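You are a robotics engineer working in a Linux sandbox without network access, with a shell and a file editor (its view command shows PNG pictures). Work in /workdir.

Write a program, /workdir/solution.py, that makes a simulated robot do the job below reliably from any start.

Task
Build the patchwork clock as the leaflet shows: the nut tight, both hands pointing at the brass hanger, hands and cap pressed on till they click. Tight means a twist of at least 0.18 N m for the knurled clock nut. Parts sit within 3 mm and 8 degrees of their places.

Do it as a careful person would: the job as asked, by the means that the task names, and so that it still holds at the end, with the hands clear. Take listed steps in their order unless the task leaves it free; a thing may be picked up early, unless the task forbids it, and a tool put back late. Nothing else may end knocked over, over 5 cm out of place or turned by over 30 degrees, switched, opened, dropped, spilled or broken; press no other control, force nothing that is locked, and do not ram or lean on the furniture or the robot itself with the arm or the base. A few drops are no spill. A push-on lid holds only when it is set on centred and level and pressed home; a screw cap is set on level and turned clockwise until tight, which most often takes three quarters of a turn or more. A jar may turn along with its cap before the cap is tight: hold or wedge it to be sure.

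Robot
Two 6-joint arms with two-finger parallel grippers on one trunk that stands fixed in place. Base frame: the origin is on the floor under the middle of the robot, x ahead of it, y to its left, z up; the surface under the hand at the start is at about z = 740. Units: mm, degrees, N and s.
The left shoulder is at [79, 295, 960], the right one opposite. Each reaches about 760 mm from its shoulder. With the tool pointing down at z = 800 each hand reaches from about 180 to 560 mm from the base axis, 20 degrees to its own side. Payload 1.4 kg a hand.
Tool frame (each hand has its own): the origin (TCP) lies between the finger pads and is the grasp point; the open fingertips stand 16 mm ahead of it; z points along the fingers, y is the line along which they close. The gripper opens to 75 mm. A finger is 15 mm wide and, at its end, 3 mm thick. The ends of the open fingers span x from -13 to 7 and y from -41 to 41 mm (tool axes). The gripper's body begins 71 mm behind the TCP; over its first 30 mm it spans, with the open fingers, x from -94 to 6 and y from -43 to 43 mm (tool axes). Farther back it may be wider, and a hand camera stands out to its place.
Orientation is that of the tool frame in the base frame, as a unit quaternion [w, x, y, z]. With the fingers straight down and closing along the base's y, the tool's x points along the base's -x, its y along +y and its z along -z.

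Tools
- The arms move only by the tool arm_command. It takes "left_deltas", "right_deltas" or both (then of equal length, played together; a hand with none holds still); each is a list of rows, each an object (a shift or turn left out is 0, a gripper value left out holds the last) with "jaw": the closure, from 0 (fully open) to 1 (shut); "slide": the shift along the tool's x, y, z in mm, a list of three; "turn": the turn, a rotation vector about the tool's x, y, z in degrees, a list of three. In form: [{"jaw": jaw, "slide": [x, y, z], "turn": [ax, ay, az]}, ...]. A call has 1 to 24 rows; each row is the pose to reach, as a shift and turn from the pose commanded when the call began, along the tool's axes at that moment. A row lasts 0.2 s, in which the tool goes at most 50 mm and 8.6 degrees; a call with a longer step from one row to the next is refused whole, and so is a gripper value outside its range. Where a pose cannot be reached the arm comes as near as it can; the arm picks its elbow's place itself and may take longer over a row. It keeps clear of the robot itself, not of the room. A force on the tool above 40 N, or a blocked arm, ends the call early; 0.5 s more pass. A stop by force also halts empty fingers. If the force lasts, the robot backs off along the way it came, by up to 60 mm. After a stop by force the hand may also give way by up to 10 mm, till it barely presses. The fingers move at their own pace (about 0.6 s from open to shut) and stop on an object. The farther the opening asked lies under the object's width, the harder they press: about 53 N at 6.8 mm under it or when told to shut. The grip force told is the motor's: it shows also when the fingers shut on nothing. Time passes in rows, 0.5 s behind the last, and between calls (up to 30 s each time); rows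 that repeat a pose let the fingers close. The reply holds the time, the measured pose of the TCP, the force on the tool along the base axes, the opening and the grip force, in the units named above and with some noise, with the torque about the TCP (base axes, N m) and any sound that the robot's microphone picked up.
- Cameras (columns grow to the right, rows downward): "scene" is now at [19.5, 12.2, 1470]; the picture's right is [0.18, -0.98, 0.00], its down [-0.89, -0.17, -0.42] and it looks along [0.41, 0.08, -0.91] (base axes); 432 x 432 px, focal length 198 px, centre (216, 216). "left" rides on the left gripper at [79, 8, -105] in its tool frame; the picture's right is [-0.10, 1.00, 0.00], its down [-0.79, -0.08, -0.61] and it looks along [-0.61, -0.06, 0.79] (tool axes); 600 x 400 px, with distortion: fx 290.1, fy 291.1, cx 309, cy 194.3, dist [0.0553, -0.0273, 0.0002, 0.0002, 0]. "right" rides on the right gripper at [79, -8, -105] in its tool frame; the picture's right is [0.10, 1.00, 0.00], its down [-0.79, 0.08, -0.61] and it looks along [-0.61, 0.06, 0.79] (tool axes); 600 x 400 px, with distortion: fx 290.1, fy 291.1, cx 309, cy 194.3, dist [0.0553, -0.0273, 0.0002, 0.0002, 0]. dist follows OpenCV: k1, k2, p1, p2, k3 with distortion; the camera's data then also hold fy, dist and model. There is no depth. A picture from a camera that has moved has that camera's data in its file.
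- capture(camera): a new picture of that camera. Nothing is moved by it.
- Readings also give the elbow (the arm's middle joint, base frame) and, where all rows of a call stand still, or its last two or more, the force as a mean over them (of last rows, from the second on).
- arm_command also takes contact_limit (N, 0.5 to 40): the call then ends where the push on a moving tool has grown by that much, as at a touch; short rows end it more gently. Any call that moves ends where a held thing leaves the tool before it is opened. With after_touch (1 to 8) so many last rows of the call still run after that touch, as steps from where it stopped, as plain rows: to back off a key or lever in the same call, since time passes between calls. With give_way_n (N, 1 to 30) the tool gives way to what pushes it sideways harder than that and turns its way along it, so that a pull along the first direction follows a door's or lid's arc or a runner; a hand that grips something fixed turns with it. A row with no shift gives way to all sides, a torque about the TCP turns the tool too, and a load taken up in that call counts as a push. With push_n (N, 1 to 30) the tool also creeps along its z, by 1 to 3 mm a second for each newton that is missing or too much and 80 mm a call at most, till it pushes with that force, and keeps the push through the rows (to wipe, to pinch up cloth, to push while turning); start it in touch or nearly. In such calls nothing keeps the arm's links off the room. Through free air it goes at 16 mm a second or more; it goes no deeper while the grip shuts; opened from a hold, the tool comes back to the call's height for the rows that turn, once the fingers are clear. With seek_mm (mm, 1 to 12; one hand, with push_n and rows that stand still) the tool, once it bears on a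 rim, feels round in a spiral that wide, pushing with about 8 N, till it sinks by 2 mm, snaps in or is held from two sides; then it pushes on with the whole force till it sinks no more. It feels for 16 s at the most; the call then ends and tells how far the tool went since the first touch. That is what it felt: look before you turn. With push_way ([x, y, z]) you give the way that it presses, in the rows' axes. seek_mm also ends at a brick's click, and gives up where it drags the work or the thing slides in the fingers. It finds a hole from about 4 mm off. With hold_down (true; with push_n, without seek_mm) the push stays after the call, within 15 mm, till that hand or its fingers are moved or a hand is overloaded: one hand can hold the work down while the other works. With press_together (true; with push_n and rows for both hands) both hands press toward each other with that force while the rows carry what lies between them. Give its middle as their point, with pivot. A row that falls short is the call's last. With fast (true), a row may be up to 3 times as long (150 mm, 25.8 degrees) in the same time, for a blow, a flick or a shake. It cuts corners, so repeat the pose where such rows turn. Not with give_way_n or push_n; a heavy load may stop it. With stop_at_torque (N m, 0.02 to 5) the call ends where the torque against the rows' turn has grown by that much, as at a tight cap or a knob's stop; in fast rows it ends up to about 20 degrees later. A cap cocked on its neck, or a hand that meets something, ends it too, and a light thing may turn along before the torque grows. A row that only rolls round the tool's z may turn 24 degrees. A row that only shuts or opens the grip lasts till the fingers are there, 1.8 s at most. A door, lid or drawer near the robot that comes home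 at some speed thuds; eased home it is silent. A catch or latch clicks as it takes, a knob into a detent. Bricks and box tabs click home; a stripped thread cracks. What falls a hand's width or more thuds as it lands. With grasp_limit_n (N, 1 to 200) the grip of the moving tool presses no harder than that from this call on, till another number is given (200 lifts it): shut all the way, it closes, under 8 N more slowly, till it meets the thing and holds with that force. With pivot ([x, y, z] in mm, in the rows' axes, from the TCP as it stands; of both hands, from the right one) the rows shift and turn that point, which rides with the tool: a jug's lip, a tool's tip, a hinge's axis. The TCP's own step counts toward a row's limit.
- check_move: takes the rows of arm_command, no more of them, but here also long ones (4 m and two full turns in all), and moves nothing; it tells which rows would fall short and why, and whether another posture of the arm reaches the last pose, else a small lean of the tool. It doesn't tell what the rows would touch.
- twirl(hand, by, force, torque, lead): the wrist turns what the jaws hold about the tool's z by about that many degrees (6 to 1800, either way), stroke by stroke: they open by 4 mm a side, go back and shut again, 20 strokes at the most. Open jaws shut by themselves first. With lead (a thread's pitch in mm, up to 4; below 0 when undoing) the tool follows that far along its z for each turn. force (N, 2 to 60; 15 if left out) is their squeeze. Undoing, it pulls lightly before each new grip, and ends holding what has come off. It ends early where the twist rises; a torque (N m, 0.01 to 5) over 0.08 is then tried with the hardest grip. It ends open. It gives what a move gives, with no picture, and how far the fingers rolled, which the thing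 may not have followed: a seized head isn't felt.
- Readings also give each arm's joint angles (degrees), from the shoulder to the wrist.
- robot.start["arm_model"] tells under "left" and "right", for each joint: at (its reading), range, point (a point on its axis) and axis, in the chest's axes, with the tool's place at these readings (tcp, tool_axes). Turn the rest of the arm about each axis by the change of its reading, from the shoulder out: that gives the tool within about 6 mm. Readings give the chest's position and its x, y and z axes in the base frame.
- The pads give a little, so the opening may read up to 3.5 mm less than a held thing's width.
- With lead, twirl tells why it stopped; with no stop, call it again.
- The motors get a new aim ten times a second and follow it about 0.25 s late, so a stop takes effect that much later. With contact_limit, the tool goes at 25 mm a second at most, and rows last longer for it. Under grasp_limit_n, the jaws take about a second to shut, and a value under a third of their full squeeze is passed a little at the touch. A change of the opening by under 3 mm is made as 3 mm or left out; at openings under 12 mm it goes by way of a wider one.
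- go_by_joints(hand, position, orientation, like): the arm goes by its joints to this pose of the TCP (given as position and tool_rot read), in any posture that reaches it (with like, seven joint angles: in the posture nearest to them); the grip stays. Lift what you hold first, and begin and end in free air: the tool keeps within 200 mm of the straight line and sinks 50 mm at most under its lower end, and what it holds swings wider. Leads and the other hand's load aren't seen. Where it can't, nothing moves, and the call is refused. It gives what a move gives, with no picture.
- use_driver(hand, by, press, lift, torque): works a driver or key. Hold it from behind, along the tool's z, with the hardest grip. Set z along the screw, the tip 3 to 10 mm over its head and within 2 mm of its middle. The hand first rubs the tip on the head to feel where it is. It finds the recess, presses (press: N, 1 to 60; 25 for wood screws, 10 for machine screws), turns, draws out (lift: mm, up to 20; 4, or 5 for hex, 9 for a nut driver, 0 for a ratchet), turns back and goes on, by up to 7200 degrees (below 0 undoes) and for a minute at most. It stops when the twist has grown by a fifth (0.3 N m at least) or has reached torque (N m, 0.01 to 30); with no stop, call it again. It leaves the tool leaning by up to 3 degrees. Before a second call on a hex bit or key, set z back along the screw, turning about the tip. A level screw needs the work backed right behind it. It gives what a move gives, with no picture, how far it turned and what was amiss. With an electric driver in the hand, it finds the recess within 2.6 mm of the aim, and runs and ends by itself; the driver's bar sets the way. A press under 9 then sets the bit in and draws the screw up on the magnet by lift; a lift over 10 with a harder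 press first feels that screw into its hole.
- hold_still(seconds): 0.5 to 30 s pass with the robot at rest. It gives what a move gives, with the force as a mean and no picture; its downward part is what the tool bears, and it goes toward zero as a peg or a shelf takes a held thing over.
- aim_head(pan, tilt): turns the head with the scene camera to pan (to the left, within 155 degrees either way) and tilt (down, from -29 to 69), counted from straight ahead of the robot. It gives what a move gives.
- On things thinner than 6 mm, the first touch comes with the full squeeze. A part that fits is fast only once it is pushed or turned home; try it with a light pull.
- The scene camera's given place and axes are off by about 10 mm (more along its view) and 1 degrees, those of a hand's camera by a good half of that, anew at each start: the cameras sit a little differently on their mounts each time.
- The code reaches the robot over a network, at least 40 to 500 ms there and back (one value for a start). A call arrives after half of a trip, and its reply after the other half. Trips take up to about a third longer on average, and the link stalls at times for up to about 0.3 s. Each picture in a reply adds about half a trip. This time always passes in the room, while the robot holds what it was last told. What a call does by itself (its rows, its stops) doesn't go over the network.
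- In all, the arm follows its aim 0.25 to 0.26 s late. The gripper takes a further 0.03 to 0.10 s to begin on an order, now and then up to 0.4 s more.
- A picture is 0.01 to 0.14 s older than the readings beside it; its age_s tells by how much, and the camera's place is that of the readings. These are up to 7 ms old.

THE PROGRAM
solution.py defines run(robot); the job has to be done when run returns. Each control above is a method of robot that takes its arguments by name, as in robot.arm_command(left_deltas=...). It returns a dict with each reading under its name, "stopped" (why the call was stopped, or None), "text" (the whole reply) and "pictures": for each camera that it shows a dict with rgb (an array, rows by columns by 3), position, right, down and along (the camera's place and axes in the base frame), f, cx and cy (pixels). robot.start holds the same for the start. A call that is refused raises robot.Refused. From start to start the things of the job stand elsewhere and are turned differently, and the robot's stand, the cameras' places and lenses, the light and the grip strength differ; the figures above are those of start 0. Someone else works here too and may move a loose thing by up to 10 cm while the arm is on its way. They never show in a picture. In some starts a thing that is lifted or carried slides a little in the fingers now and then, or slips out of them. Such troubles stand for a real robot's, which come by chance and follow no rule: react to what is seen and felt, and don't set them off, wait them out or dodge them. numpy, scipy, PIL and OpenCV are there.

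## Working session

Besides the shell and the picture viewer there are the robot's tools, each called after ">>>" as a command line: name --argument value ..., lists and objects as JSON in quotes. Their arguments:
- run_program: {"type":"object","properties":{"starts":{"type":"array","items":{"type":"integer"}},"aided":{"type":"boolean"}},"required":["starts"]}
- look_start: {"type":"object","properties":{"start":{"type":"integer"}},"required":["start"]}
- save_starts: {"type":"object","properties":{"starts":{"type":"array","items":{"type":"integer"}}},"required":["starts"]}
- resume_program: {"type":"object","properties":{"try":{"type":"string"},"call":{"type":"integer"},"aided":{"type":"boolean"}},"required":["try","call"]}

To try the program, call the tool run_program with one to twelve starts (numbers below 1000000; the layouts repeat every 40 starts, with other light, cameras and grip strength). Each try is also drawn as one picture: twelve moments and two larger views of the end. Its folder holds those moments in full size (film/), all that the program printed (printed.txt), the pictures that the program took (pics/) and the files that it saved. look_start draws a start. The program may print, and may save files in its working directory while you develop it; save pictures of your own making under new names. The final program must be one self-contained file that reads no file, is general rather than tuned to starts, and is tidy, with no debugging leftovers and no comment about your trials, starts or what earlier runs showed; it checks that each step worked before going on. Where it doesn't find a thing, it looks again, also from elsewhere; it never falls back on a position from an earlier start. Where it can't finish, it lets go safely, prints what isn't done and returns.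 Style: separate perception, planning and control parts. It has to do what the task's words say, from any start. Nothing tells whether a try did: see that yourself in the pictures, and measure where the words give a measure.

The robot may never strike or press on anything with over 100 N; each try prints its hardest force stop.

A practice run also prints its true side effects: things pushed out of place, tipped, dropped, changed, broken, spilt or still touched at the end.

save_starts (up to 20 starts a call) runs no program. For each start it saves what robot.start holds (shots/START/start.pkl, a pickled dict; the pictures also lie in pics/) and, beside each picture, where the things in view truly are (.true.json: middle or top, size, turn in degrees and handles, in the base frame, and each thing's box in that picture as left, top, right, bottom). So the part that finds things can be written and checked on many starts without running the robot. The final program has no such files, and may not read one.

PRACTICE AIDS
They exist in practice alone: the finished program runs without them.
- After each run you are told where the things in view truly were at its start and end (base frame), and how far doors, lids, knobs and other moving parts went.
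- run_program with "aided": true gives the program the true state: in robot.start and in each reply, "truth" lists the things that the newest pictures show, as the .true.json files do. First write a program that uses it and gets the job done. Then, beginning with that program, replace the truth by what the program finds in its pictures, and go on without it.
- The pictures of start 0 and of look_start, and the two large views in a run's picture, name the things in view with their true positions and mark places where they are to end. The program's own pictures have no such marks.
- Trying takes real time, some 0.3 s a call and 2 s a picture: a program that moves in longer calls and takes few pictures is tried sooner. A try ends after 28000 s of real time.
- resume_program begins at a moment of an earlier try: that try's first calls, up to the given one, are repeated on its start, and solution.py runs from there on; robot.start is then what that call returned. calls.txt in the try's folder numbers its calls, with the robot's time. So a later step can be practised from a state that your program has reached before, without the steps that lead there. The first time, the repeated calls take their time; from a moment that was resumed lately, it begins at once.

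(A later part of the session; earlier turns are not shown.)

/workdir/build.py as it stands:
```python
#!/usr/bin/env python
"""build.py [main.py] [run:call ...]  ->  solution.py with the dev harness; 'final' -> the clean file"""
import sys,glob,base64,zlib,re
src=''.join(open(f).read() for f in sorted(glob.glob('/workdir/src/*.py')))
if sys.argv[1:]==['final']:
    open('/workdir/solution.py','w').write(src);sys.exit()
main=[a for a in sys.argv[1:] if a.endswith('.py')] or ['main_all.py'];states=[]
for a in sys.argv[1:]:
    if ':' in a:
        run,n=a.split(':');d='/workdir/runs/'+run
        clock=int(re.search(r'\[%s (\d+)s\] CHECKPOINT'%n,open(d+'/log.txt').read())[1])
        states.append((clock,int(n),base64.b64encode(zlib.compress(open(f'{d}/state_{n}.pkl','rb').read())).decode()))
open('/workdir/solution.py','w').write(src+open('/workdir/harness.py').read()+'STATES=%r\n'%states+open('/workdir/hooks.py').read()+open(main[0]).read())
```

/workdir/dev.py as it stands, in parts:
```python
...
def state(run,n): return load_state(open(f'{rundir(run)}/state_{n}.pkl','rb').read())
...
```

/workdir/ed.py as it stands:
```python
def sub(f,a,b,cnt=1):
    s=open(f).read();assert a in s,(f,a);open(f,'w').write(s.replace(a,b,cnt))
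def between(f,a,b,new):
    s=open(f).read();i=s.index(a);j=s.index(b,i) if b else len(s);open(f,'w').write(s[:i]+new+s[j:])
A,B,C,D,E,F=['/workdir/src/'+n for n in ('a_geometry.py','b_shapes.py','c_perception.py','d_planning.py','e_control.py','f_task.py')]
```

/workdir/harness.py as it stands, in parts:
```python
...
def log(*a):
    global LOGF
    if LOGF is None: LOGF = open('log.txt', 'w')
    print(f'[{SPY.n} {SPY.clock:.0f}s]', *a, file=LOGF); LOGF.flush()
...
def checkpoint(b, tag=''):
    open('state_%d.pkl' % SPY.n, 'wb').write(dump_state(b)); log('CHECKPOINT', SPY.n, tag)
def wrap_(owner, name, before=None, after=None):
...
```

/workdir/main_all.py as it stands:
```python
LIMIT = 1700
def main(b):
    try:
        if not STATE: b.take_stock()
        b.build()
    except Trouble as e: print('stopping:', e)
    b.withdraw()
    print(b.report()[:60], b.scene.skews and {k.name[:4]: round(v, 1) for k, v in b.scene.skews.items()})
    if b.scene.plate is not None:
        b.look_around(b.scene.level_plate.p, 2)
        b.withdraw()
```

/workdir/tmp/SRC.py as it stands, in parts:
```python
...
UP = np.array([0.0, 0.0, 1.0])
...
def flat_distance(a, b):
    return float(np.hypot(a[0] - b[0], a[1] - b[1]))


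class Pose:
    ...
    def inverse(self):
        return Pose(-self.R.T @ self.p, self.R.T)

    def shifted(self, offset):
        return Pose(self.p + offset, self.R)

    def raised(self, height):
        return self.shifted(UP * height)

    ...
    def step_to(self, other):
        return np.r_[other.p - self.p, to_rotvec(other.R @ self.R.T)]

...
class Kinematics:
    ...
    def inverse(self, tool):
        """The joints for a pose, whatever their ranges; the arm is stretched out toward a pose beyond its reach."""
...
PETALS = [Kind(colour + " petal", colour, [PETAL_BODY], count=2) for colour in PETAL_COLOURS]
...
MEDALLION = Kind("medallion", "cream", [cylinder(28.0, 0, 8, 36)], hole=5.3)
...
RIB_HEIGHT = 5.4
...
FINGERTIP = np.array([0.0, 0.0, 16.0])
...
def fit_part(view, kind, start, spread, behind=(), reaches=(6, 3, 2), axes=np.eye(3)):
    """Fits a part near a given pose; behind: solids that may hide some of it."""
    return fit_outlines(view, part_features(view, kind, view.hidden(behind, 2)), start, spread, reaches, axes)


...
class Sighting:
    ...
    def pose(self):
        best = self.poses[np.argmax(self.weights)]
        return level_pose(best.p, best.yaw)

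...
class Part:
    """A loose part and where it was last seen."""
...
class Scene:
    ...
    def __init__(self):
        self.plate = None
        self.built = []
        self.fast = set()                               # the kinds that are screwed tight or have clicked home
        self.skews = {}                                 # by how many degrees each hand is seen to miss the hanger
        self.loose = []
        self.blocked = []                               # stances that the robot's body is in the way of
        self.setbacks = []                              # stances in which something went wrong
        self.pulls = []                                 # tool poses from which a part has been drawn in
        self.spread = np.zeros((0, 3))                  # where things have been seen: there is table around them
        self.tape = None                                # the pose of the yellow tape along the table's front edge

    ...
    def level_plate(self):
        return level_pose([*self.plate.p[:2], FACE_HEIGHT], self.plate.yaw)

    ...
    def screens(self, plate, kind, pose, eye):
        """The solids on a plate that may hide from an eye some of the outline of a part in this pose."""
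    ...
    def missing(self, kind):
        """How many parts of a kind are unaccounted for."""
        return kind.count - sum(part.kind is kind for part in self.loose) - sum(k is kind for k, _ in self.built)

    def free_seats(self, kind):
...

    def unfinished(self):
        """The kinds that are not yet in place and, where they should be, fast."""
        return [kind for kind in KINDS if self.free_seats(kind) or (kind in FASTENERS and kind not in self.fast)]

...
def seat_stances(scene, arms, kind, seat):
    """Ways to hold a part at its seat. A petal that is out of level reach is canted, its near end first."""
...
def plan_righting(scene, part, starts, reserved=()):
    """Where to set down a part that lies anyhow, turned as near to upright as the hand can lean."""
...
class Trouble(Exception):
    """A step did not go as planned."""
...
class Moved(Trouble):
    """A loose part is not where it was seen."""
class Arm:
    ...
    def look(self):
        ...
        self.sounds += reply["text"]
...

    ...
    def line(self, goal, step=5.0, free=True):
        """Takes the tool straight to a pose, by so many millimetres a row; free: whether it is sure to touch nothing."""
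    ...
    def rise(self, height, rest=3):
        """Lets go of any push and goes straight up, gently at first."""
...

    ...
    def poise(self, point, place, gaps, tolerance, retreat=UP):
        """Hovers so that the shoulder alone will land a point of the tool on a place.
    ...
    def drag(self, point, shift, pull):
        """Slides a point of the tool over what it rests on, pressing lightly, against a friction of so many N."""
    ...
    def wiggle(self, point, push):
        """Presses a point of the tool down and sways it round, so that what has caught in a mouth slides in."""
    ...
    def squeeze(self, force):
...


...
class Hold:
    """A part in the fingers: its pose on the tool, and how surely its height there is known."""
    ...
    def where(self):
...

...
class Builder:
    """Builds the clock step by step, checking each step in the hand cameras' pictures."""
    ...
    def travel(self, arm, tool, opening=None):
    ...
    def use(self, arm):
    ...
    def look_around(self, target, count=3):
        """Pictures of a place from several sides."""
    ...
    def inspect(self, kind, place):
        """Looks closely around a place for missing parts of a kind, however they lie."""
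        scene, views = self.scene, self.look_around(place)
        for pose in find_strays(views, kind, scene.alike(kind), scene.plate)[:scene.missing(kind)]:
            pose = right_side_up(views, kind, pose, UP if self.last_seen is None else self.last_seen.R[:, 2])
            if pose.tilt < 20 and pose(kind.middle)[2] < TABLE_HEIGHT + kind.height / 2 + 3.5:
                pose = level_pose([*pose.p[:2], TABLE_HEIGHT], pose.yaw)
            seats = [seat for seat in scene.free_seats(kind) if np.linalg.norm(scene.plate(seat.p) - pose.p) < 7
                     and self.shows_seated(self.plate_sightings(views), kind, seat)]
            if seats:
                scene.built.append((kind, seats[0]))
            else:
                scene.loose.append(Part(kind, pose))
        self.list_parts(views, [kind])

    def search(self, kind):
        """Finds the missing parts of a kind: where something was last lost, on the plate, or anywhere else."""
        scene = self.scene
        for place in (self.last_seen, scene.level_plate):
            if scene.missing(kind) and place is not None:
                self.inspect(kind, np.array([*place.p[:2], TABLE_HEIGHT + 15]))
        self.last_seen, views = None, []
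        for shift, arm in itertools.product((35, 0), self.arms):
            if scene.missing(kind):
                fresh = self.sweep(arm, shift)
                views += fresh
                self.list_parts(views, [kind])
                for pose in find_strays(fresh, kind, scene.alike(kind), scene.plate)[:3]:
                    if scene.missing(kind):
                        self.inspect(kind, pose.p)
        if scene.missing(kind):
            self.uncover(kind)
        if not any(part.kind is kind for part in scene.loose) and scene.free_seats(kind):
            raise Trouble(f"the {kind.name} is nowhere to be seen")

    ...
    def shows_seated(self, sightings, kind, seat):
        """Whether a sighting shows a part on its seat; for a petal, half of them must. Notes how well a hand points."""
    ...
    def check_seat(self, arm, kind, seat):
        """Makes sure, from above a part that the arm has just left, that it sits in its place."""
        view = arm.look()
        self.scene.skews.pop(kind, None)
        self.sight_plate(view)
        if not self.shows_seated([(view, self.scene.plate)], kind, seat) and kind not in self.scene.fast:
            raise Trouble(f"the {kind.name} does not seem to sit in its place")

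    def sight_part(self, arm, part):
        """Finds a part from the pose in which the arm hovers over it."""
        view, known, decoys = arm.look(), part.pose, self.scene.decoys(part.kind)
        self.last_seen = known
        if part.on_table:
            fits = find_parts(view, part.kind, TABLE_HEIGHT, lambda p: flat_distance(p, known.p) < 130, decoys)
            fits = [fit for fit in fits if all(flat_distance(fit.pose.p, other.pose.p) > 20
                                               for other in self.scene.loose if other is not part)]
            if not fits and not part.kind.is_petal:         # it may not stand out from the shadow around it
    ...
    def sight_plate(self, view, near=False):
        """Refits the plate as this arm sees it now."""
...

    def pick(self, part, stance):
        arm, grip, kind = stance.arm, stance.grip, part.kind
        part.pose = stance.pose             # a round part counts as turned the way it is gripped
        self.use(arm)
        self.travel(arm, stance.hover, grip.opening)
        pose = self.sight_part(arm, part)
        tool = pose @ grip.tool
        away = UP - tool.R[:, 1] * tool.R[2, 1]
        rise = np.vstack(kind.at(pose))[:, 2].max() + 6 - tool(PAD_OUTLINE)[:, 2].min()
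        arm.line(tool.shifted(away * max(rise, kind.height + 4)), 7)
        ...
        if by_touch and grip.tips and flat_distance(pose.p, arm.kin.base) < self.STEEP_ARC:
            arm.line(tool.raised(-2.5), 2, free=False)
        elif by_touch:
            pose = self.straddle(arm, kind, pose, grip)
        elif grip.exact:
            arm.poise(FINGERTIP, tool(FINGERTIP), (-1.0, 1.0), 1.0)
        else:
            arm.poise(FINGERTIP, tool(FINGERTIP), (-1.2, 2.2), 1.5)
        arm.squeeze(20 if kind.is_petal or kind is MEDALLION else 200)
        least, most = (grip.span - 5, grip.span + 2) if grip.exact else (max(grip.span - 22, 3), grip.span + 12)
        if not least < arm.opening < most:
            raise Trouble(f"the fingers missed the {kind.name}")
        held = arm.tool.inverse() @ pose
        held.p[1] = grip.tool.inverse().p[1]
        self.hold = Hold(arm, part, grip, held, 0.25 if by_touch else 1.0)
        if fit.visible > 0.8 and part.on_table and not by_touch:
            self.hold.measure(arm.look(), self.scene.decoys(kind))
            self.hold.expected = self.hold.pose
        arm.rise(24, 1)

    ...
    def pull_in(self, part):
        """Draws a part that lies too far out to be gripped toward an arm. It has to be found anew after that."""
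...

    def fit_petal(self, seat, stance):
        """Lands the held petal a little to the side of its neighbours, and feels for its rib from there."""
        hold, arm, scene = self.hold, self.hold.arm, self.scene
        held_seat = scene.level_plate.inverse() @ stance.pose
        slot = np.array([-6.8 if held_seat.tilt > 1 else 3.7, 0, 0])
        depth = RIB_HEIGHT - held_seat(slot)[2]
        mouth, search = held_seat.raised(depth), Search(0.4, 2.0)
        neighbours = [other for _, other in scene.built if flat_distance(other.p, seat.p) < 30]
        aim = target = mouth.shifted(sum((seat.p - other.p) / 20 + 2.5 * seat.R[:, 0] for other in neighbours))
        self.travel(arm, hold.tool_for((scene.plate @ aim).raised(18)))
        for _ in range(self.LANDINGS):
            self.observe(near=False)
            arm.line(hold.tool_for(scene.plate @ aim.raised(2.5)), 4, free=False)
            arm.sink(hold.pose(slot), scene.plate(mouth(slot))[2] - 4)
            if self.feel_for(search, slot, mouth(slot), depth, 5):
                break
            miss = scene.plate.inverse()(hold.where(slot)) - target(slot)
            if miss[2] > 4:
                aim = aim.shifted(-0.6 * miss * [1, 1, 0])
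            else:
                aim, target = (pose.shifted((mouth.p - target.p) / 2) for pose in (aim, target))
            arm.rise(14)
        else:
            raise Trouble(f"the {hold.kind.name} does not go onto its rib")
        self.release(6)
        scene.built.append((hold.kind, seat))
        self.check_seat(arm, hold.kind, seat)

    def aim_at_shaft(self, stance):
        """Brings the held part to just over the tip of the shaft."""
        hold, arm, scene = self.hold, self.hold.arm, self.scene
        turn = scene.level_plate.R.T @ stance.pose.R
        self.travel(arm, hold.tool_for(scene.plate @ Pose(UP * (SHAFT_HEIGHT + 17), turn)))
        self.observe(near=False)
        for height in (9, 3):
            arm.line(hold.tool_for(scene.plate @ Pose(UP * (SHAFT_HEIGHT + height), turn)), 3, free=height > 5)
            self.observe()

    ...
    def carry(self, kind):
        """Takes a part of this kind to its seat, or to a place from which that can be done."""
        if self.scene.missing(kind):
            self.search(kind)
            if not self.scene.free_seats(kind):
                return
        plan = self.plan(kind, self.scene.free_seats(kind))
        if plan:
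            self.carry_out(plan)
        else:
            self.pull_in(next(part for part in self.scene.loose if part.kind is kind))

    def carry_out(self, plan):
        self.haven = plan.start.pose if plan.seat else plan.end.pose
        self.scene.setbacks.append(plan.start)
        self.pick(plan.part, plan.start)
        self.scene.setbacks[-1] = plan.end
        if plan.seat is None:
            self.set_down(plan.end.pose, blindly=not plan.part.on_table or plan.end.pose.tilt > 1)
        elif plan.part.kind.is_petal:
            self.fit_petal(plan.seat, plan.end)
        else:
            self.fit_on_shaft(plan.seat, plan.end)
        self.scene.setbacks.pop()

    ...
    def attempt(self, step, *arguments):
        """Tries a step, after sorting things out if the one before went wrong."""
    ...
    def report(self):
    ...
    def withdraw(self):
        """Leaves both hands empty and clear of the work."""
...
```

```bash
cd /workdir && python - <<'EOF'
from ed import *
sub(D,'''        self.pulls = []                                 # tool poses from which a part has been drawn in
''','''        self.pulls = []                                 # tool poses from which a part has been drawn in
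        self.regrips = []                               # seats at which a wedged petal has been taken up again
''')
sub(D,'''    def unfinished(self):
''','''    def neighbours(self, seat):
        """The taken seats next to a petal's."""
        return [other for _, other in self.built if 1 < flat_distance(other.p, seat.p) < 30]

    def gap_at(self, kind, pose):
        """The free seat between two petals in which one in this pose would be wedged; None if there is none."""
        for seat in self.free_seats(kind):
            shift, turn = np.linalg.norm((self.level_plate @ seat).step_to(pose).reshape(2, 3), axis=1)
            if len(self.neighbours(seat)) == 2 and shift < 12 and turn < 30 and self.regrips.count(seat) < 4:
                return seat
        return None

    def unfinished(self):
''')
sub(F,'''            if seats:
                scene.built.append((kind, seats[0]))''','''            if seats and scene.gap_at(kind, pose) is None:
                scene.built.append((kind, seats[0]))''')
between(F,'''        view = arm.look()
        self.scene.skews.pop(kind, None)''','''    def sight_part(''','''        scene, view = self.scene, arm.look()
        scene.skews.pop(kind, None)
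        self.sight_plate(view)
        if self.shows_seated([(view, scene.plate)], kind, seat) or kind in scene.fast:
            return
        if len(scene.neighbours(seat)) == 2:        # from farther off, a petal wedged in a gap would pass for seated
            scene.built.remove((kind, seat))
            scene.loose.append(Part(kind, scene.level_plate @ seat.raised(RIB_HEIGHT)))
        raise Trouble(f"the {kind.name} does not seem to sit in its place")

''')
between(F,'''        arm.squeeze(20 if kind.is_petal or kind is MEDALLION else 200)
''','''        if fit.visible > 0.8 and part.on_table and not by_touch:''','''        self.take_hold(arm, part, grip, pose, 0.25 if by_touch else 1.0)
''')
sub(F,'''    def pick(self, part, stance):
''','''    def take_hold(self, arm, part, grip, pose, height_spread):
        """Shuts the fingers on a part that lies in this pose."""
        arm.squeeze(20 if part.kind.is_petal or part.kind is MEDALLION else 200)
        least, most = (grip.span - 5, grip.span + 2) if grip.exact else (max(grip.span - 22, 3), grip.span + 12)
        if not least < arm.opening < most:
            raise Trouble(f"the fingers missed the {part.kind.name}")
        held = arm.tool.inverse() @ pose
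        held.p[1] = grip.tool.inverse().p[1]
        self.hold = Hold(arm, part, grip, held, height_spread)

    def pick(self, part, stance):
''')
sub(F,'''    def fit_petal(self, seat, stance):
        """Lands the held petal a little to the side of its neighbours, and feels for its rib from there."""
        hold, arm, scene = self.hold, self.hold.arm, self.scene
        held_seat = scene.level_plate.inverse() @ stance.pose
''','''    def fit_petal(self, seat, held_seat):
        """Lands the held petal a little to the side of its neighbours, and feels for its rib from there.

        held_seat: the pose on the plate in which the hand lets go of it.
        """
        hold, arm, scene = self.hold, self.hold.arm, self.scene
''')
sub(F,'''        neighbours = [other for _, other in scene.built if flat_distance(other.p, seat.p) < 30]
        aim = target = mouth.shifted(sum((seat.p - other.p) / 20 + 2.5 * seat.R[:, 0] for other in neighbours))
''','''        aim = target = mouth.shifted(sum((seat.p - other.p) / 20 + 2.5 * seat.R[:, 0] for other in scene.neighbours(seat)))
''')
sub(F,'''    def aim_at_shaft(self, stance):
''','''    def reseat(self, part, seat):
        """Lifts a petal out from between its neighbours and fits it anew, unless a close look shows it seated."""
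        scene, kind = self.scene, part.kind
        scene.regrips.append(seat)
        plan = plan_righting(scene, part, seat_stances(scene, self.arms, kind, seat))
        if plan is None:
            raise Trouble(f"the {kind.name} is out of reach")
        arm, grip, held_seat = plan.start.arm, plan.start.grip, scene.level_plate.inverse() @ plan.start.pose
        self.haven, self.last_seen = plan.end.pose, part.pose
        scene.setbacks.append(plan.start)
        self.use(arm)
        self.travel(arm, plan.start.hover, grip.span + 10)
        view = arm.look()
        self.sight_plate(view)
        scene.loose.remove(part)
        if self.shows_seated([(view, scene.plate)], kind, seat):
            scene.built.append((kind, seat))
            return
        perch = scene.plate @ seat.raised(RIB_HEIGHT)
        behind = scene.screens(scene.plate, kind, perch, view.camera.p)
        fit = fit_part(view, kind, perch, [5, 5, 0.5, 1, 1, 1], behind, (10, 6, 3, 2))
        if fit.agreement < 0.35:
            raise Moved(f"the {kind.name} is no longer there")
        perch = held_seat.shifted(np.clip(perch.inverse()(fit.pose.p)[0], 0, 5) * seat.R[:, 0] + 3 * UP)
        arm.line((scene.plate @ perch @ grip.tool).raised(16), 7)
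        self.sight_plate(arm.look(), near=True)
        tool = scene.plate @ perch @ grip.tool
        arm.line(tool.raised(6), 3)
        arm.poise(FINGERTIP, tool(FINGERTIP), (-1.0, 1.0), 1.0)
        self.take_hold(arm, part, grip, scene.plate @ perch, 1.5)
        arm.rise(24, 1)
        self.fit_petal(seat, held_seat)

    def aim_at_shaft(self, stance):
''')
sub(F,'''        if self.scene.missing(kind):
            self.search(kind)
            if not self.scene.free_seats(kind):
                return
        plan = self.plan(kind, self.scene.free_seats(kind))
        if plan:
            self.carry_out(plan)
        else:
            self.pull_in(next(part for part in self.scene.loose if part.kind is kind))
''','''        scene = self.scene
        if scene.missing(kind):
            self.search(kind)
        parts = [part for part in scene.loose if part.kind is kind]
        wedged = [part for part in parts if scene.gap_at(kind, part.pose)]
        if wedged:
            self.reseat(wedged[0], scene.gap_at(kind, wedged[0].pose))
        elif scene.free_seats(kind):
            plan = self.plan(kind, scene.free_seats(kind))
            if plan:
                self.carry_out(plan)
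            else:
                self.pull_in(parts[0])
''')
sub(F,'''            self.fit_petal(plan.seat, plan.end)
''','''            self.fit_petal(plan.seat, self.scene.level_plate.inverse() @ plan.end.pose)
''')
EOF
python lint.py | grep -v "unused local"; awk 'length>124' src/*.py; cat main_skew.py; grep -n "CHECKPOINT" runs/050_start26/log.txt | tail -12; ls runs/04[1-8]* -d | tr '\n' ' '
```

```text
unused: []
unknown attrs: []
LIMIT = 1700
def main(b):
    aim = Builder.aim_at_shaft
    def askew(self, stance):
        if self.hold.kind is MINUTE_HAND and not getattr(self.hold, 'lied', 0):
            self.hold.lied = 1
            turn = self.scene.level_plate.R.T @ stance.pose.R
            stance.pose = Pose(stance.pose.p, rot_z(12) @ stance.pose.R); log('INJECTED skew')
        aim(self, stance)
    Builder.aim_at_shaft = askew
    push = Builder.push_till_click
    Builder.push_till_click = lambda s, arm, p, most: s.heard_click if s.hold and s.hold.kind is MINUTE_HAND else push(s, arm, p, most)
    twist = Arm.twist
    Arm.twist = lambda a, *x, **k: None if b.hold else twist(a, *x, **k)
    wiggle = Arm.wiggle
    Arm.wiggle = lambda a, p, f: wiggle(a, p, 4.0 if b.hold.kind is MINUTE_HAND else f)
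    try: b.build()
    except Trouble as e: print('stopping:', e)
    b.withdraw()
    print(b.report()[:60], b.scene.skews and {k.name[:4]: round(v, 1) for k, v in b.scene.skews.items()})
    b.look_around(b.scene.level_plate.p, 2)
    b.withdraw()
664:[473 1040s] CHECKPOINT 473 plan purple petal
686:[493 1083s] CHECKPOINT 493 fit_petal
738:[514 1125s] CHECKPOINT 514 plan pink petal
755:[528 1156s] CHECKPOINT 528 fit_petal
1112:[629 1373s] CHECKPOINT 629 plan pink petal
1127:[641 1399s] CHECKPOINT 641 fit_petal
1164:[657 1432s] CHECKPOINT 657 plan pink petal
1185:[676 1472s] CHECKPOINT 676 fit_petal
1444:[725 1588s] CHECKPOINT 725 plan medallion
1462:[740 1622s] CHECKPOINT 740 fit_on_shaft
1498:[760 1661s] CHECKPOINT 760 plan nut
1564:[771 1686s] CHECKPOINT 771 end
runs/041_start1 runs/041_start10 runs/041_start12 runs/041_start13 runs/041_start14 runs/041_start15 runs/041_start17 runs/041_start18 runs/041_start19 runs/041_start3 runs/041_start5 runs/041_start9 runs/042_start40 runs/042_start42 runs/042_start43 runs/042_start44 runs/042_start45 runs/042_start46 runs/042_start47 runs/042_start48 runs/042_start51 runs/042_start54 runs/042_start56 runs/042_start57 runs/043_start42 runs/044_start42 runs/045_start42 runs/046_start17 runs/046_start56 runs/046_start81 runs/046_start82 runs/046_start85 runs/046_start89 runs/046_start90 runs/046_start92 runs/046_start93 runs/046_start95 runs/046_start98 runs/046_start99 runs/047_start82 runs/048_start82 
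```

```bash
cd /workdir && cat > main_wedge.py <<'EOF'
LIMIT = 1700
def main(b):
    feel = Builder.feel_for
    todo = ['land', 'near', 'drop', None, 'drop', 'land', 'in', None]
    def pinks(): return [(t['centre'], t['yaw'], t['tilt']) for t in SPY.truth if 'pink' in t['name']]
    def faulty(self, search, point, mouth, depth, strokes):
        hold, arm = self.hold, self.hold.arm
        if hold.kind is PETALS[-1] and not hasattr(hold, 'mode'):
            hold.mode = todo.pop(0) if todo else None
            log('INJECT', hold.mode)
            if hold.mode:
                arm.wiggle(hold.pose(point), 5.5)
                if hold.mode in ('near', 'in'): arm.drag(hold.pose(point), -hold.where.R[:, 0] * (1.5 if hold.mode == 'near' else 8), 1.2)
                if hold.mode == 'drop': arm.rise(9)
                return True
        return feel(self, search, point, mouth, depth, strokes)
    Builder.feel_for = faulty
    wrap_('Builder', 'reseat', lambda b, p, s: (log('RESEAT', pinks(), 'seat', b.scene.level_plate(s.p)), checkpoint(b, 'reseat')))
    wrap_('Builder', 'take_hold', None, lambda r, c, b, *a: log('HELD', pinks()))
    b.in_doubt = False
    if b.hold:
        seat = min(b.scene.free_seats(b.hold.kind), key=lambda s: np.linalg.norm(b.scene.level_plate(s.p) - b.scene.setbacks[-1].pose.p))
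        b.attempt(b.fit_petal, seat, b.scene.level_plate.inverse() @ b.scene.setbacks[-1].pose)
    turn = 0
    while b.scene.unfinished()[0].is_petal and turn < 16:
        turn += 1
        b.attempt(b.work_on, b.scene.unfinished()[0], turn)
    b.attempt(lambda: None)
    b.withdraw()
    print(b.report()[:60])
    b.look_around(b.scene.level_plate.p, 2)
EOF
./build.py main_wedge.py 050_start26:528 && sed -n '/^ *52[6-9]\b/p' runs/050_start26/calls.txt | cut -c1-150
```

```text
526 1151.4 s capture
527 1152.7 s arm_command
528 1155.9 s arm_command
529 1160.8 s arm_command
```

>>> resume_program --try "050_start26" --call 528 --aided true

```text
start 26: the program ran to its end; ended at 1871 s after 281 calls; force stops 0; side effects: none; picture: runs/051_start26/film.png
truly, at the start (base frame, mm): clock back plate middle [395.0, 25.0, 777.0], turned -90.0 degrees; red fabric petal middle [227.0, 52.0, 746.0], turned -134.0 degrees; yellow fabric petal middle [271.0, 226.0, 746.0], turned 10.0 degrees; green fabric petal middle [461.0, -355.0, 746.0], turned -58.0 degrees; blue fabric petal middle [364.0, 334.0, 746.0], turned -106.0 degrees; purple fabric petal middle [220.0, -75.0, 746.0], turned 83.0 degrees; pink fabric petal middle [388.0, -162.0, 746.0], turned 54.0 degrees; red fabric petal middle [554.0, 103.0, 746.0], turned 123.0 degrees; yellow fabric petal middle [551.0, -111.0, 746.0], turned 7.0 degrees; green fabric petal middle [254.0, 385.0, 746.0], turned -132.0 degrees; blue fabric petal middle [391.0, -481.0, 746.0], turned -12.0 degrees; purple fabric petal middle [214.0, -174.0, 746.0], turned -174.0 degrees; pink fabric petal middle [510.0, 470.0, 746.0], turned -3.0 degrees; centre medallion middle [459.0, 221.0, 744.0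], turned 16.0 degrees; knurled clock nut middle [488.0, 348.0, 744.0], turned 93.0 degrees; short hour hand middle [281.0, -284.0, 743.0], turned 143.0 degrees
truly, at the end (base frame, mm): clock back plate middle [389.0, 26.0, 777.0], turned -88.0 degrees; red fabric petal middle [427.0, 27.0, 770.0], turned -88.0 degrees; yellow fabric petal middle [421.0, 1.0, 770.0], turned -118.0 degrees; green fabric petal middle [346.0, 71.0, 770.0], turned 32.0 degrees; blue fabric petal middle [376.0, -27.0, 770.0], turned -178.0 degrees; purple fabric petal middle [349.0, -21.0, 770.0], turned 152.0 degrees; pink fabric petal middle [328.0, -2.0, 770.0], turned 122.0 degrees; red fabric petal middle [320.0, 24.0, 770.0], turned 90.0 degrees; yellow fabric petal middle [327.0, 51.0, 770.0], turned 62.0 degrees; green fabric petal middle [402.0, -19.0, 770.0], turned -148.0 degrees; blue fabric petal middle [372.0, 79.0, 770.0], turned 1.0 degrees; purple fabric petal middle [399.0, 73.0, 770.0], turned -28.0 degrees; centre medallion middle [459.0, 221.0, 744.0], turned 16.0 degrees; short hour hand middle [281.0, -284.0, 743.0], turned 143.0 degrees; long minute hand middle [377.0, -363.0, 743.0], turned 15.0 degrees; clock shaft cap middle [493.0, -258.0, 745.0], turned -26.0 degrees
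the pink petal does not seem to sit in its place; trying again
the pink petal is out of reach; trying again
the pink petal is out of reach; trying again
the pink petal is out of reach; trying again
the pink petal is out of reach; trying again
the pink petal has moved; trying again
the pink petal has moved; trying again
something is in the way of the right hand; trying again
the pink petal does not seem to sit in its place; trying again
the pink petal has moved; trying again
the pink petal is no longer there; trying again
the pink petal does not seem to sit in its place; trying again
the fingers missed the pink petal; trying again
not done: fitting the pink petal, fitting the medallion, fit
calls 809 clock 1870.4 cpu 57
```

```bash
cd /workdir && W=230 ./lg 051_start26 "INJECT|RESEAT|HELD|TROUBLE|PLAN|SEATED pink|FELT|STRAYS|squeeze|on seat|fit pink" | head -120
```

```text
[530 1161s] fit pink petal ag 0.83 n 90 vis 0.82 [-0.13 0.15 0.03] [-0.14 0.29 -0.64]
[530 1161s] on seat [ 4.1 4.55 21.82] rv[-0.54 1.24 -0.3 ] TRUE [ 3.7 3.9 22. ] 1 tilt 1
[532 1167s] INJECT land
[538 1177s] fit pink petal ag 0.53 n 39 vis 0.63 [ 1.76 -1.71 2.12] [-0.9 2.87 6.87]
[538 1177s] fit pink petal ag 0.12 n 8 vis 0.59 [-0.01 -0.22 0.23] [-0.07 -0.14 -0.13]
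[538 1177s] SEATED pink petal False 1 
[538 1177s] TROUBLE in fit_petal the pink petal does not seem to sit in its place
[550 1208s] RESEAT [([324.0, -7.0, 775.0], 121.0, 10, ([510.0, 470.0, 746.0], -3.0, 0] seat [325.93 -3.25 763.5 ]
[550 1208s] TROUBLE in reseat the pink petal is out of reach
[558 1230s] RESEAT [([324.0, -7.0, 775.0], 121.0, 10, ([510.0, 470.0, 746.0], -3.0, 0] seat [326.69 -2.43 763.5 ]
[558 1230s] TROUBLE in reseat the pink petal is out of reach
[566 1252s] RESEAT [([324.0, -7.0, 775.0], 121.0, 10, ([510.0, 470.0, 746.0], -3.0, 0] seat [326.55 -2.65 763.5 ]
[566 1252s] TROUBLE in reseat the pink petal is out of reach
[574 1275s] RESEAT [([324.0, -7.0, 775.0], 121.0, 10, ([510.0, 470.0, 746.0], -3.0, 0] seat [326.2 -2.44 763.5 ]
[574 1275s] TROUBLE in reseat the pink petal is out of reach
[591 1326s] STRAYS purple petal [([346.13, -22.76, 768.87], 9, -119]
[591 1326s] PLAN (pink petal, left, lean, 30, exact, False, cramp 0, from, [327.43, -1.58, 768.9 ], to, [390. , 299.84, 740.9 ], RELAY, q, [-47., 27., 32., 2., -7., 10.], [ -0., 22., 52., -13., 0., -0.] 0.2s
[597 1344s] fit pink petal ag 0.43 n 46 vis 1.00 [1.89 2.17 2.06] [-13.14 -0.48 -7.93]
[597 1344s] TROUBLE in sight_part the pink petal has moved
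[597 1344s] PLAN (pink petal, right, lean, 0, exact, False, cramp 0, from, [326.92, -4.41, 770.96], to, [ 329.98, -159.84, 740. ], RELAY, q, [ 46., 37., 11., 38., 13., -90.], [27., 36., 24., 31., 0., -3.] 0.3s
[603 1360s] fit pink petal ag 0.35 n 41 vis 1.00 [-2.67 1.15 4.04] [-0.98 10.1 11.97]
[603 1360s] TROUBLE in sight_part the pink petal has moved
[603 1360s] PLAN (pink petal, right, lean, 0, exact, False, cramp 0, from, [330.26, -5.21, 774.58], to, [ 329.92, -159.86, 740. ], RELAY, q, [ 48., 31., 22., 24., 11., -74.], [27., 37., 22., 32., 0., -3.] 0.3s
[605 1364s] fit pink petal ag 0.39 n 44 vis 1.00 [ 1.77 -2.38 -3.02] [-7.02 6.8 -1.96]
[607 1368s] fit pink petal ag 0.44 n 54 vis 1.00 [ 4.25 -1.27 -4.39] [ 0.38 0.5 -1.21]
[619 1393s] TROUBLE in poise something is in the way of the right hand
[640 1452s] fit pink petal ag 0.80 n 35 vis 1.00 [-0.82 -0.73 -2.78] [12.26 11.22 -1.32]
[640 1452s] fit pink petal ag 0.86 n 69 vis 1.00 [-0.39 -0.06 -3.67] [ 3.81 5.74 -0.87]
[640 1452s] fit pink petal ag 0.69 n 54 vis 1.00 [-1.01 5.07 -3.48] [-5.95 2.97 -3.58]
[640 1452s] fit pink petal ag 0.63 n 27 vis 1.00 [ 0.15 -2.47 0.16] [ 4.57 -0.64 6.51]
[640 1452s] fit pink petal ag 0.89 n 71 vis 1.00 [ 0.36 -0.7 0.02] [ 1.27 -1.76 -0.65]
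[640 1452s] fit pink petal ag 0.62 n 48 vis 1.00 [-1.13 4.4 -0.66] [-7.24 4.59 3.02]
[640 1452s] fit pink petal ag 0.51 n 22 vis 1.00 [ 0.82 -5.11 -2.43] [ 7.83 6.33 -3.58]
[640 1452s] fit pink petal ag 0.86 n 68 vis 1.00 [ 0.43 -2.24 -5.87] [-3.03 -0.86 1.24]
[640 1452s] fit pink petal ag 0.58 n 46 vis 1.00 [-0.77 1.93 -6.07] [-1.16 -0.2 -1.12]
[640 1452s] fit pink petal ag 0.67 n 29 vis 1.00 [ 0.71 -3.52 1.65] [-6.79 0.74 6.95]
[640 1452s] fit pink petal ag 0.85 n 67 vis 1.00 [ 0.15 -0.38 -0.47] [-1.19 -1.13 0.46]
[640 1452s] fit pink petal ag 0.71 n 55 vis 1.00 [-1.14 6.55 -1.96] [13.65 4.29 -1.46]
[640 1452s] fit pink petal ag 0.67 n 29 vis 1.00 [ 0.5 -1.82 -1.92] [ 2.61 5.77 -0.39]
[640 1452s] fit pink petal ag 0.85 n 67 vis 1.00 [-0.72 -1.13 -5.36] [3.98 1.28 0.33]
[640 1452s] fit pink petal ag 0.86 n 67 vis 1.00 [-2.13 2.87 -5. ] [ 4.99 3.78 -1.54]
[640 1452s] fit pink petal ag 0.72 n 31 vis 1.00 [ 1. -3.12 1.33] [-3.75 0.9 4.26]
[640 1452s] fit pink petal ag 0.82 n 66 vis 1.00 [ 0.69 -1.54 -0.69] [-2.61 -3.28 0.97]
[640 1452s] fit pink petal ag 0.86 n 67 vis 1.00 [-0.84 2.77 -1.2 ] [ 1.58 -0.34 -0.92]
[640 1452s] fit pink petal ag 0.61 n 23 vis 1.00 [ 0.98 -2.37 1.01] [ 8.72 -5.13 11.66]
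[640 1452s] fit pink petal ag 0.86 n 68 vis 1.00 [-0.21 -3.85 -6.4 ] [-11.32 -0.26 1.53]
[640 1452s] fit pink petal ag 0.77 n 60 vis 1.00 [-2.18 3.31 -7.27] [ 9.78 7.25 -0.91]
[640 1452s] fit pink petal ag 0.77 n 34 vis 1.00 [ 0.53 -2.6 5.43] [-15.32 4.18 -0.4 ]
[640 1452s] fit pink petal ag 0.86 n 68 vis 1.00 [ 0.6 -1.74 1.47] [-10.27 -0.44 0.77]
[640 1452s] fit pink petal ag 0.77 n 60 vis 1.00 [-0.92 5.4 0.68] [ 1.22 4.39 -1.3 ]
[640 1452s] fit pink petal ag 0.67 n 29 vis 1.00 [ 0.2 -2.42 -2.32] [ 5.21 7.05 -1.93]
[640 1452s] fit pink petal ag 0.86 n 68 vis 1.00 [ 0.46 -0.39 -3.8 ] [1.96 0.58 0.53]
[640 1452s] fit pink petal ag 0.62 n 48 vis 1.00 [ 0.12 4.55 -6.36] [-15.19 -0.42 -1.63]
[640 1452s] fit pink petal ag 0.65 n 28 vis 1.00 [-0.02 -2.85 1.14] [2.22 0.11 3.79]
[640 1452s] fit pink petal ag 0.86 n 68 vis 1.00 [ 0.17 -0.38 0.43] [ 3.97 -2.58 -0.24]
[640 1452s] fit pink petal ag 0.64 n 49 vis 1.00 [-1.05 4.03 -0.72] [-10.91 4.45 3.42]
[640 1452s] fit pink petal ag 0.63 n 27 vis 1.00 [ 1.08 -1.97 -2.34] [-4.15 2.8 -1.61]
[640 1452s] fit pink petal ag 0.84 n 67 vis 1.00 [-0.64 -2.67 -6.03] [-6.39 -1.68 -0.95]
[640 1452s] fit pink petal ag 0.57 n 45 vis 1.00 [-1.99 1.21 -5.33] [-1.06 1.13 -3.41]
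[640 1452s] fit pink petal ag 0.58 n 25 vis 1.00 [ 0.57 -2.44 0.73] [-2.69 0.49 6.19]
[640 1452s] fit pink petal ag 0.85 n 67 vis 1.00 [ 0.08 -0.35 -0.75] [-0.57 -2.05 0.36]
[640 1452s] fit pink petal ag 0.67 n 52 vis 1.00 [-0.48 3.59 -1.84] [-17.48 -3.21 -1.04]
[640 1452s] fit pink petal ag 0.60 n 26 vis 1.00 [ 1.35 1.49 -5.4 ] [27.19 -5.42 4.55]
[640 1452s] fit pink petal ag 0.85 n 67 vis 1.00 [ 1.75 3.53 -5.9 ] [15.65 -5.45 -2.33]
[640 1452s] fit pink petal ag 0.70 n 54 vis 1.00 [ 0.16 7.77 -2.02] [13.76 4.05 5.37]
[640 1452s] fit pink petal ag 0.67 n 29 vis 1.00 [-0.52 -3.2 -0.46] [12.18 -1.56 0.95]
[640 1452s] fit pink petal ag 0.88 n 70 vis 1.00 [ 0.42 -1.07 -0.23] [ 1.67 0.43 -0.64]
[640 1452s] fit pink petal ag 0.70 n 54 vis 1.00 [-0.73 4.47 1.4 ] [-0.47 4.15 3.62]
[640 1452s] fit pink petal ag 0.65 n 28 vis 1.00 [ 0.32 -2.88 -1.92] [-0.18 4.57 -3.4 ]
[640 1452s] fit pink petal ag 0.84 n 67 vis 1.00 [-0.1 -2.02 -4.52] [-4.05 -1.11 -1.14]
[640 1452s] fit pink petal ag 0.59 n 47 vis 1.00 [-1.53 2.25 -4.82] [ 0.42 2.41 -3.21]
[640 1452s] fit pink petal ag 0.60 n 26 vis 1.00 [ 0.57 -2.54 0.72] [-2.99 0.46 5.81]
[640 1452s] fit pink petal ag 0.86 n 68 vis 1.00 [ 0.14 -0.38 -0.69] [-0.86 -2.06 0.38]
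[640 1452s] fit pink petal ag 0.66 n 51 vis 1.00 [-0.28 3.91 -2.54] [-17.18 -2.22 -0.62]
[640 1452s] STRAYS pink petal [([323.24, -5.08, 767.38], 8, -149]
[640 1452s] fit pink petal ag 0.84 n 26 vis 0.72 [ 2.93 -3.6 1.97] [-2.64 8.4 0.84]
[640 1452s] fit pink petal ag 0.29 n 8 vis 0.68 [ 0.14 -0.01 -0.12] [-0.07 0.08 -0.03]
[640 1452s] fit pink petal ag 0.60 n 45 vis 1.00 [ 0.54 -0.05 -3.92] [ 6.49 -4.48 1.49]
[640 1452s] fit pink petal ag 0.23 n 18 vis 1.00 [ 0.17 -0.27 -0.16] [ 0.23 -0.02 -0.29]
[640 1452s] fit pink petal ag 0.55 n 35 vis 0.83 [ 2.52 1.37 -0.34] [ 0.09 1.8 -2.84]
[640 1452s] fit pink petal ag 0.39 n 20 vis 0.65 [0.59 0.2 0.09] [-0.08 0.3 -0.24]
[640 1452s] SEATED pink petal False 3 
[640 1452s] PLAN (pink petal, left, lean, 0, exact, False, cramp 0, from, [323.24, -5.08, 767.38], to, [390. , 299.84, 740. ], RELAY, q, [-54., 48., -8., 50., 7., 6.], [-0., 39., 16., 35., -0., -0.] 0.3s
[646 1470s] fit pink petal ag 0.70 n 73 vis 1.00 [ 1.44 1.29 -0.17] [-0.22 1.4 -0.19]
[648 1473s] fit pink petal ag 0.62 n 72 vis 1.00 [-0.06 0.28 0.35] [ 0.02 -0. 0.13]
[652 1482s] squeeze 58.4
[652 1482s] HELD [([322.0, -8.0, 775.0], 121.0, 9, ([510.0, 470.0, 746.0], -3.0, 0]
[668 1522s] fit pink petal ag 0.84 n 37 vis 1.00 [ 2.26 0.03 -2.52] [ -4.36 -14.36 -9.78]
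[668 1522s] fit pink petal ag 0.77 n 56 vis 1.00 [-0.54 -1.37 -0.02] [ 1.88 9.37 -5.95]
[668 1522s] fit pink petal ag 0.79 n 34 vis 1.00 [-0.85 -1.32 -1.1 ] [-5.99 -6.1 -3.08]
[668 1522s] fit pink petal ag 0.86 n 37 vis 1.00 [-0.92 1.03 1.31] [ 0.35 -4.43 -2.5 ]
[668 1522s] fit pink petal ag 0.59 n 41 vis 1.00 [ 0.02 -2.86 -3.3 ] [-0.18 -0.27 -1.17]
[668 1522s] fit pink petal ag 0.81 n 34 vis 1.00 [1.81 0.39 2.25] [-0.1 -0.1 1.26]
[668 1522s] fit pink petal ag 0.86 n 38 vis 1.00 [ 1.04 1.46 -0.45] [ 8.5 -2.14 -2.46]
[668 1522s] fit pink petal ag 0.72 n 52 vis 1.00 [ 0.52 2.46 -5.25] [16.03 -5.34 -1.67]
[668 1522s] fit pink petal ag 0.74 n 32 vis 1.00 [-2.15 0.23 0.25] [6.9 4.78 5.2 ]
[668 1522s] fit pink petal ag 0.84 n 37 vis 1.00 [-0.36 0.76 0.55] [ 0.81 -1.52 -1.47]
[668 1522s] fit pink petal ag 0.79 n 58 vis 1.00 [ 0.79 -1.85 -1.55] [ 3.06 -6.22 -0.97]
[668 1522s] fit pink petal ag 0.81 n 35 vis 1.00 [0.19 0.57 0.72] [0.27 3.56 3.44]
[668 1522s] fit pink petal ag 0.73 n 32 vis 1.00 [-1.95 -1.47 -3.85] [-19.49 2.93 0.26]
[668 1522s] fit pink petal ag 0.74 n 54 vis 1.00 [ 0.08 -2.63 -1.82] [-16.91 -5.72 1.71]
[668 1522s] fit pink petal ag 0.61 n 25 vis 1.00 [-1.88 -1.57 -2.58] [-16.18 23.19 4.32]
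[668 1522s] fit pink petal ag 0.88 n 38 vis 1.00 [-1.44 0.79 0.47] [-10.28 0.39 -0.54]
[668 1522s] fit pink petal ag 0.65 n 47 vis 1.00 [ 0.76 -1.97 0.37] [-0.48 -3.11 0.3 ]
[668 1522s] fit pink petal ag 0.79 n 34 vis 1.00 [1.63 0.94 0.37] [-9.95 6.2 3.23]
[668 1522s] fit pink petal ag 0.84 n 37 vis 1.00 [ 1.06 1.35 -0.62] [ 7.69 -4.23 -4.21]
[668 1522s] fit pink petal ag 0.78 n 57 vis 1.00 [ 1.03 0.85 -5.24] [ 8.66 -6.62 -3.08]
[668 1522s] fit pink petal ag 0.77 n 33 vis 1.00 [-1.72 -0.09 0.31] [6.2 2.64 3.03]
[668 1522s] fit pink petal ag 0.86 n 38 vis 1.00 [-0.51 0.84 0.56] [ 0.36 -1.78 -1.81]
[668 1522s] fit pink petal ag 0.77 n 56 vis 1.00 [ 0.69 -1.84 -1.41] [ 2.33 -6.58 -1.3 ]
[668 1522s] fit pink petal ag 0.81 n 35 vis 1.00 [0.02 0.74 0.62] [-0.18 3.42 3.2 ]
[668 1522s] fit pink petal ag 0.84 n 37 vis 1.00 [ 0.86 1.14 -0.66] [ 8.63 -1.99 -1.34]
[668 1522s] fit pink petal ag 0.71 n 52 vis 1.00 [ 0.74 1.27 -4.99] [13.63 -8.68 -1.47]
[668 1522s] fit pink petal ag 0.74 n 32 vis 1.00 [-2.02 -0.16 0.08] [7.2 4.87 6.25]
[668 1522s] fit pink petal ag 0.86 n 38 vis 1.00 [-0.28 0.64 0.22] [-0.11 -1.56 -1.68]
[668 1522s] fit pink petal ag 0.71 n 52 vis 1.00 [ 0.73 -1.67 -1.36] [ 4.04 -7.49 -1.46]
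[668 1522s] fit pink petal ag 0.81 n 35 vis 1.00 [-0.26 0.58 0.2 ] [-0.78 4.5 3.9 ]
[668 1522s] fit pink petal ag 0.86 n 38 vis 1.00 [ 1.38 1.34 -0.91] [ 8.33 -6.21 -5.33]
[668 1522s] fit pink petal ag 0.75 n 55 vis 1.00 [ 1.66 0.4 -3.17] [ 10.46 -14.21 -5.81]
[668 1522s] fit pink petal ag 0.77 n 33 vis 1.00 [-2.09 -0.24 0.03] [6.65 1.04 2.52]
```

```bash
cd /workdir && python - <<'EOF'
from ed import *
sub(F,'''        scene.regrips.append(seat)
        plan =''','''        scene.regrips.append(seat)
        scene.loose.remove(part)
        self.last_seen = part.pose
        plan =''')
sub(F,'''        self.haven, self.last_seen = plan.end.pose, part.pose
''','''        self.haven = plan.end.pose
''')
sub(F,'''        self.sight_plate(view)
        scene.loose.remove(part)
''','''        self.sight_plate(view)
''')
EOF
cat > t51.py <<'EOF'
from dev import *
b=state('051_start26',550);sc=b.scene;part=[p for p in sc.loose if not p.on_table][0];seat=sc.gap_at(part.kind,part.pose);sc.loose.remove(part)
st=seat_stances(sc,b.arms,part.kind,seat);print(len(st));p=plan_righting(sc,part,st);print(p.start.arm.side,p.start.grip.lean,p.end.pose.p,p.end.pose.tilt)
EOF
python t51.py; W=230 ./lg 051_start26 "INJECT|RESEAT|HELD|TROUBLE|PLAN|SEATED pink|FELT|STRAYS|squeeze|on seat" 650 | head -60; ./build.py main_wedge.py 050_start26:528
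```

```text
13
left 15 [390.   299.84 740.  ] 0.0
[652 1482s] squeeze 58.4
[652 1482s] HELD [([322.0, -8.0, 775.0], 121.0, 9, ([510.0, 470.0, 746.0], -3.0, 0]
[668 1522s] STRAYS pink petal [([383.54, 302.13, 740.06], 1, -90]
[668 1522s] PLAN (pink petal, left, lean, 15, exact, True, cramp 0, from, [383.54, 302.13, 740. ], to, [326.01, -3.16, 763.5 ], seat, q, [ 0., 27., 37., 13., 0., -0.], [-49., 36., 13., 27., -4., 10.] 0.1s
[676 1541s] squeeze 58.1
[676 1541s] HELD [([383.0, 301.0, 746.0], -180.0, 0, ([510.0, 470.0, 746.0], -3.0, 0]
[682 1553s] on seat [ 6.74 -2.5 22.2 ] rv[-0.48 0.62 0.12] TRUE [ 6.4 -1.3 21. ] 0 tilt 1
[684 1558s] INJECT near
[691 1571s] SEATED pink petal False 1 
[691 1571s] TROUBLE in fit_petal the pink petal does not seem to sit in its place
[702 1595s] PLAN (pink petal, left, lean, 0, exact, False, cramp 0, from, [329.19, -3.91, 768.9 ], to, [390. , 299.84, 740. ], RELAY, q, [-49., 50., -11., 52., -1., 9.], [-0., 39., 16., 35., -0., -0.] 0.4s
[704 1603s] TROUBLE in sight_part the pink petal has moved
[704 1603s] PLAN (pink petal, right, lean, 0, exact, False, cramp 0, from, [321.97, -7.67, 764.98], to, [ 329.98, -159.84, 740. ], RELAY, q, [ 42., 40., 8., 44., 23., -97.], [27., 36., 24., 31., 0., -3.] 0.4s
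[710 1620s] TROUBLE in sight_part the pink petal is no longer there
[717 1638s] STRAYS pink petal [([320.83, -6.44, 767.72], 10, -150]
[717 1638s] PLAN (pink petal, left, lean, 0, exact, False, cramp 0, from, [320.83, -6.44, 767.72], to, [389.93, 299.85, 740. ], RELAY, q, [-52., 46., -6., 46., 8., -16.], [-0., 40., 14., 36., -0., -0.] 0.2s
[729 1667s] squeeze 57.8
[729 1667s] HELD [([322.0, -7.0, 775.0], 120.0, 10, ([510.0, 470.0, 746.0], -3.0, 0]
[745 1708s] STRAYS pink petal [([386.21, 300.87, 740.4 ], 1, -117]
[745 1708s] PLAN (pink petal, left, lean, 15, exact, True, cramp 0, from, [386.21, 300.87, 740. ], to, [327.6 , 0.44, 763.5 ], seat, q, [ 0., 27., 35., 15., -7., 27.], [-48., 36., 13., 27., -4., 11.] 0.1s
[753 1728s] squeeze 58.1
[753 1728s] HELD [([385.0, 301.0, 746.0], 154.0, 0, ([510.0, 470.0, 746.0], -3.0, 0]
[759 1739s] on seat [ 2.95 -5.25 23.97] rv[ 0.34 -0.17 -0.25] TRUE [ 3. -5.1 23. ] 0 tilt 1
[761 1745s] INJECT drop
[769 1758s] SEATED pink petal False 1 
[769 1758s] TROUBLE in fit_petal the pink petal does not seem to sit in its place
[777 1777s] PLAN (pink petal, right, lean, 0, exact, False, cramp 0, from, [329.46, -3.55, 768.9 ], to, [ 329.92, -159.86, 740. ], RELAY, q, [ 52., 44., 1., 46., 1., -69.], [27., 37., 22., 32., 0., -3.] 0.3s
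[789 1814s] squeeze 0.0
[789 1814s] TROUBLE in take_hold the fingers missed the pink petal
```

>>> resume_program --try "050_start26" --call 528 --aided true

```text
start 26: the program ran to its end; ended at 2543 s after 604 calls; force stops 0; side effects: none; picture: runs/052_start26/film.png
truly, at the start (base frame, mm): clock back plate middle [395.0, 25.0, 777.0], turned -90.0 degrees; red fabric petal middle [227.0, 52.0, 746.0], turned -134.0 degrees; yellow fabric petal middle [271.0, 226.0, 746.0], turned 10.0 degrees; green fabric petal middle [461.0, -355.0, 746.0], turned -58.0 degrees; blue fabric petal middle [364.0, 334.0, 746.0], turned -106.0 degrees; purple fabric petal middle [220.0, -75.0, 746.0], turned 83.0 degrees; pink fabric petal middle [388.0, -162.0, 746.0], turned 54.0 degrees; red fabric petal middle [554.0, 103.0, 746.0], turned 123.0 degrees; yellow fabric petal middle [551.0, -111.0, 746.0], turned 7.0 degrees; green fabric petal middle [254.0, 385.0, 746.0], turned -132.0 degrees; blue fabric petal middle [391.0, -481.0, 746.0], turned -12.0 degrees; purple fabric petal middle [214.0, -174.0, 746.0], turned -174.0 degrees; pink fabric petal middle [510.0, 470.0, 746.0], turned -3.0 degrees; centre medallion middle [459.0, 221.0, 744.0], turned 16.0 degrees; knurled clock nut middle [488.0, 348.0, 744.0], turned 93.0 degrees; short hour hand middle [281.0, -284.0, 743.0], turned 143.0 degrees
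truly, at the end (base frame, mm): clock back plate middle [389.0, 24.0, 777.0], turned -88.0 degrees; red fabric petal middle [428.0, 26.0, 770.0], turned -88.0 degrees; yellow fabric petal middle [421.0, -1.0, 770.0], turned -117.0 degrees; green fabric petal middle [346.0, 69.0, 770.0], turned 32.0 degrees; blue fabric petal middle [376.0, -29.0, 770.0], turned -178.0 degrees; purple fabric petal middle [349.0, -24.0, 770.0], turned 152.0 degrees; pink fabric petal middle [322.0, -10.0, 775.0], turned 119.0 degrees; red fabric petal middle [321.0, 22.0, 770.0], turned 91.0 degrees; yellow fabric petal middle [327.0, 49.0, 770.0], turned 62.0 degrees; green fabric petal middle [402.0, -21.0, 770.0], turned -148.0 degrees; blue fabric petal middle [372.0, 77.0, 770.0], turned 2.0 degrees; purple fabric petal middle [399.0, 71.0, 770.0], turned -28.0 degrees; pink fabric petal middle [419.0, 52.0, 770.0], turned -58.0 degrees; centre medallion middle [459.0, 221.0, 744.0], turned 16.0 degrees; short hour hand middle [281.0, -284.0, 743.0], turned 143.0 degrees; long minute hand middle [377.0, -363.0, 743.0], turned 15.0 degrees
the pink petal does not seem to sit in its place; trying again
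the pink petal is no longer there; trying again
the pink petal does not seem to sit in its place; trying again
the pink petal does not seem to sit in its place; trying again
the pink petal does not go onto its rib; trying again
the pink petal does not seem to sit in its place; trying again
the pink petal is no longer there; trying again
the pink petal has moved; trying again
the pink petal does not seem to sit in its place; trying again
the pink petal is no longer there; trying again
the pink petal does not seem to sit in its place; trying again
the pink petal does not go onto its rib; trying again
the pink petal is out of reach; trying again
not done: fitting the pink petal, fitting the medallion, fit
calls 1132 clock 2543.0 cpu 124
```

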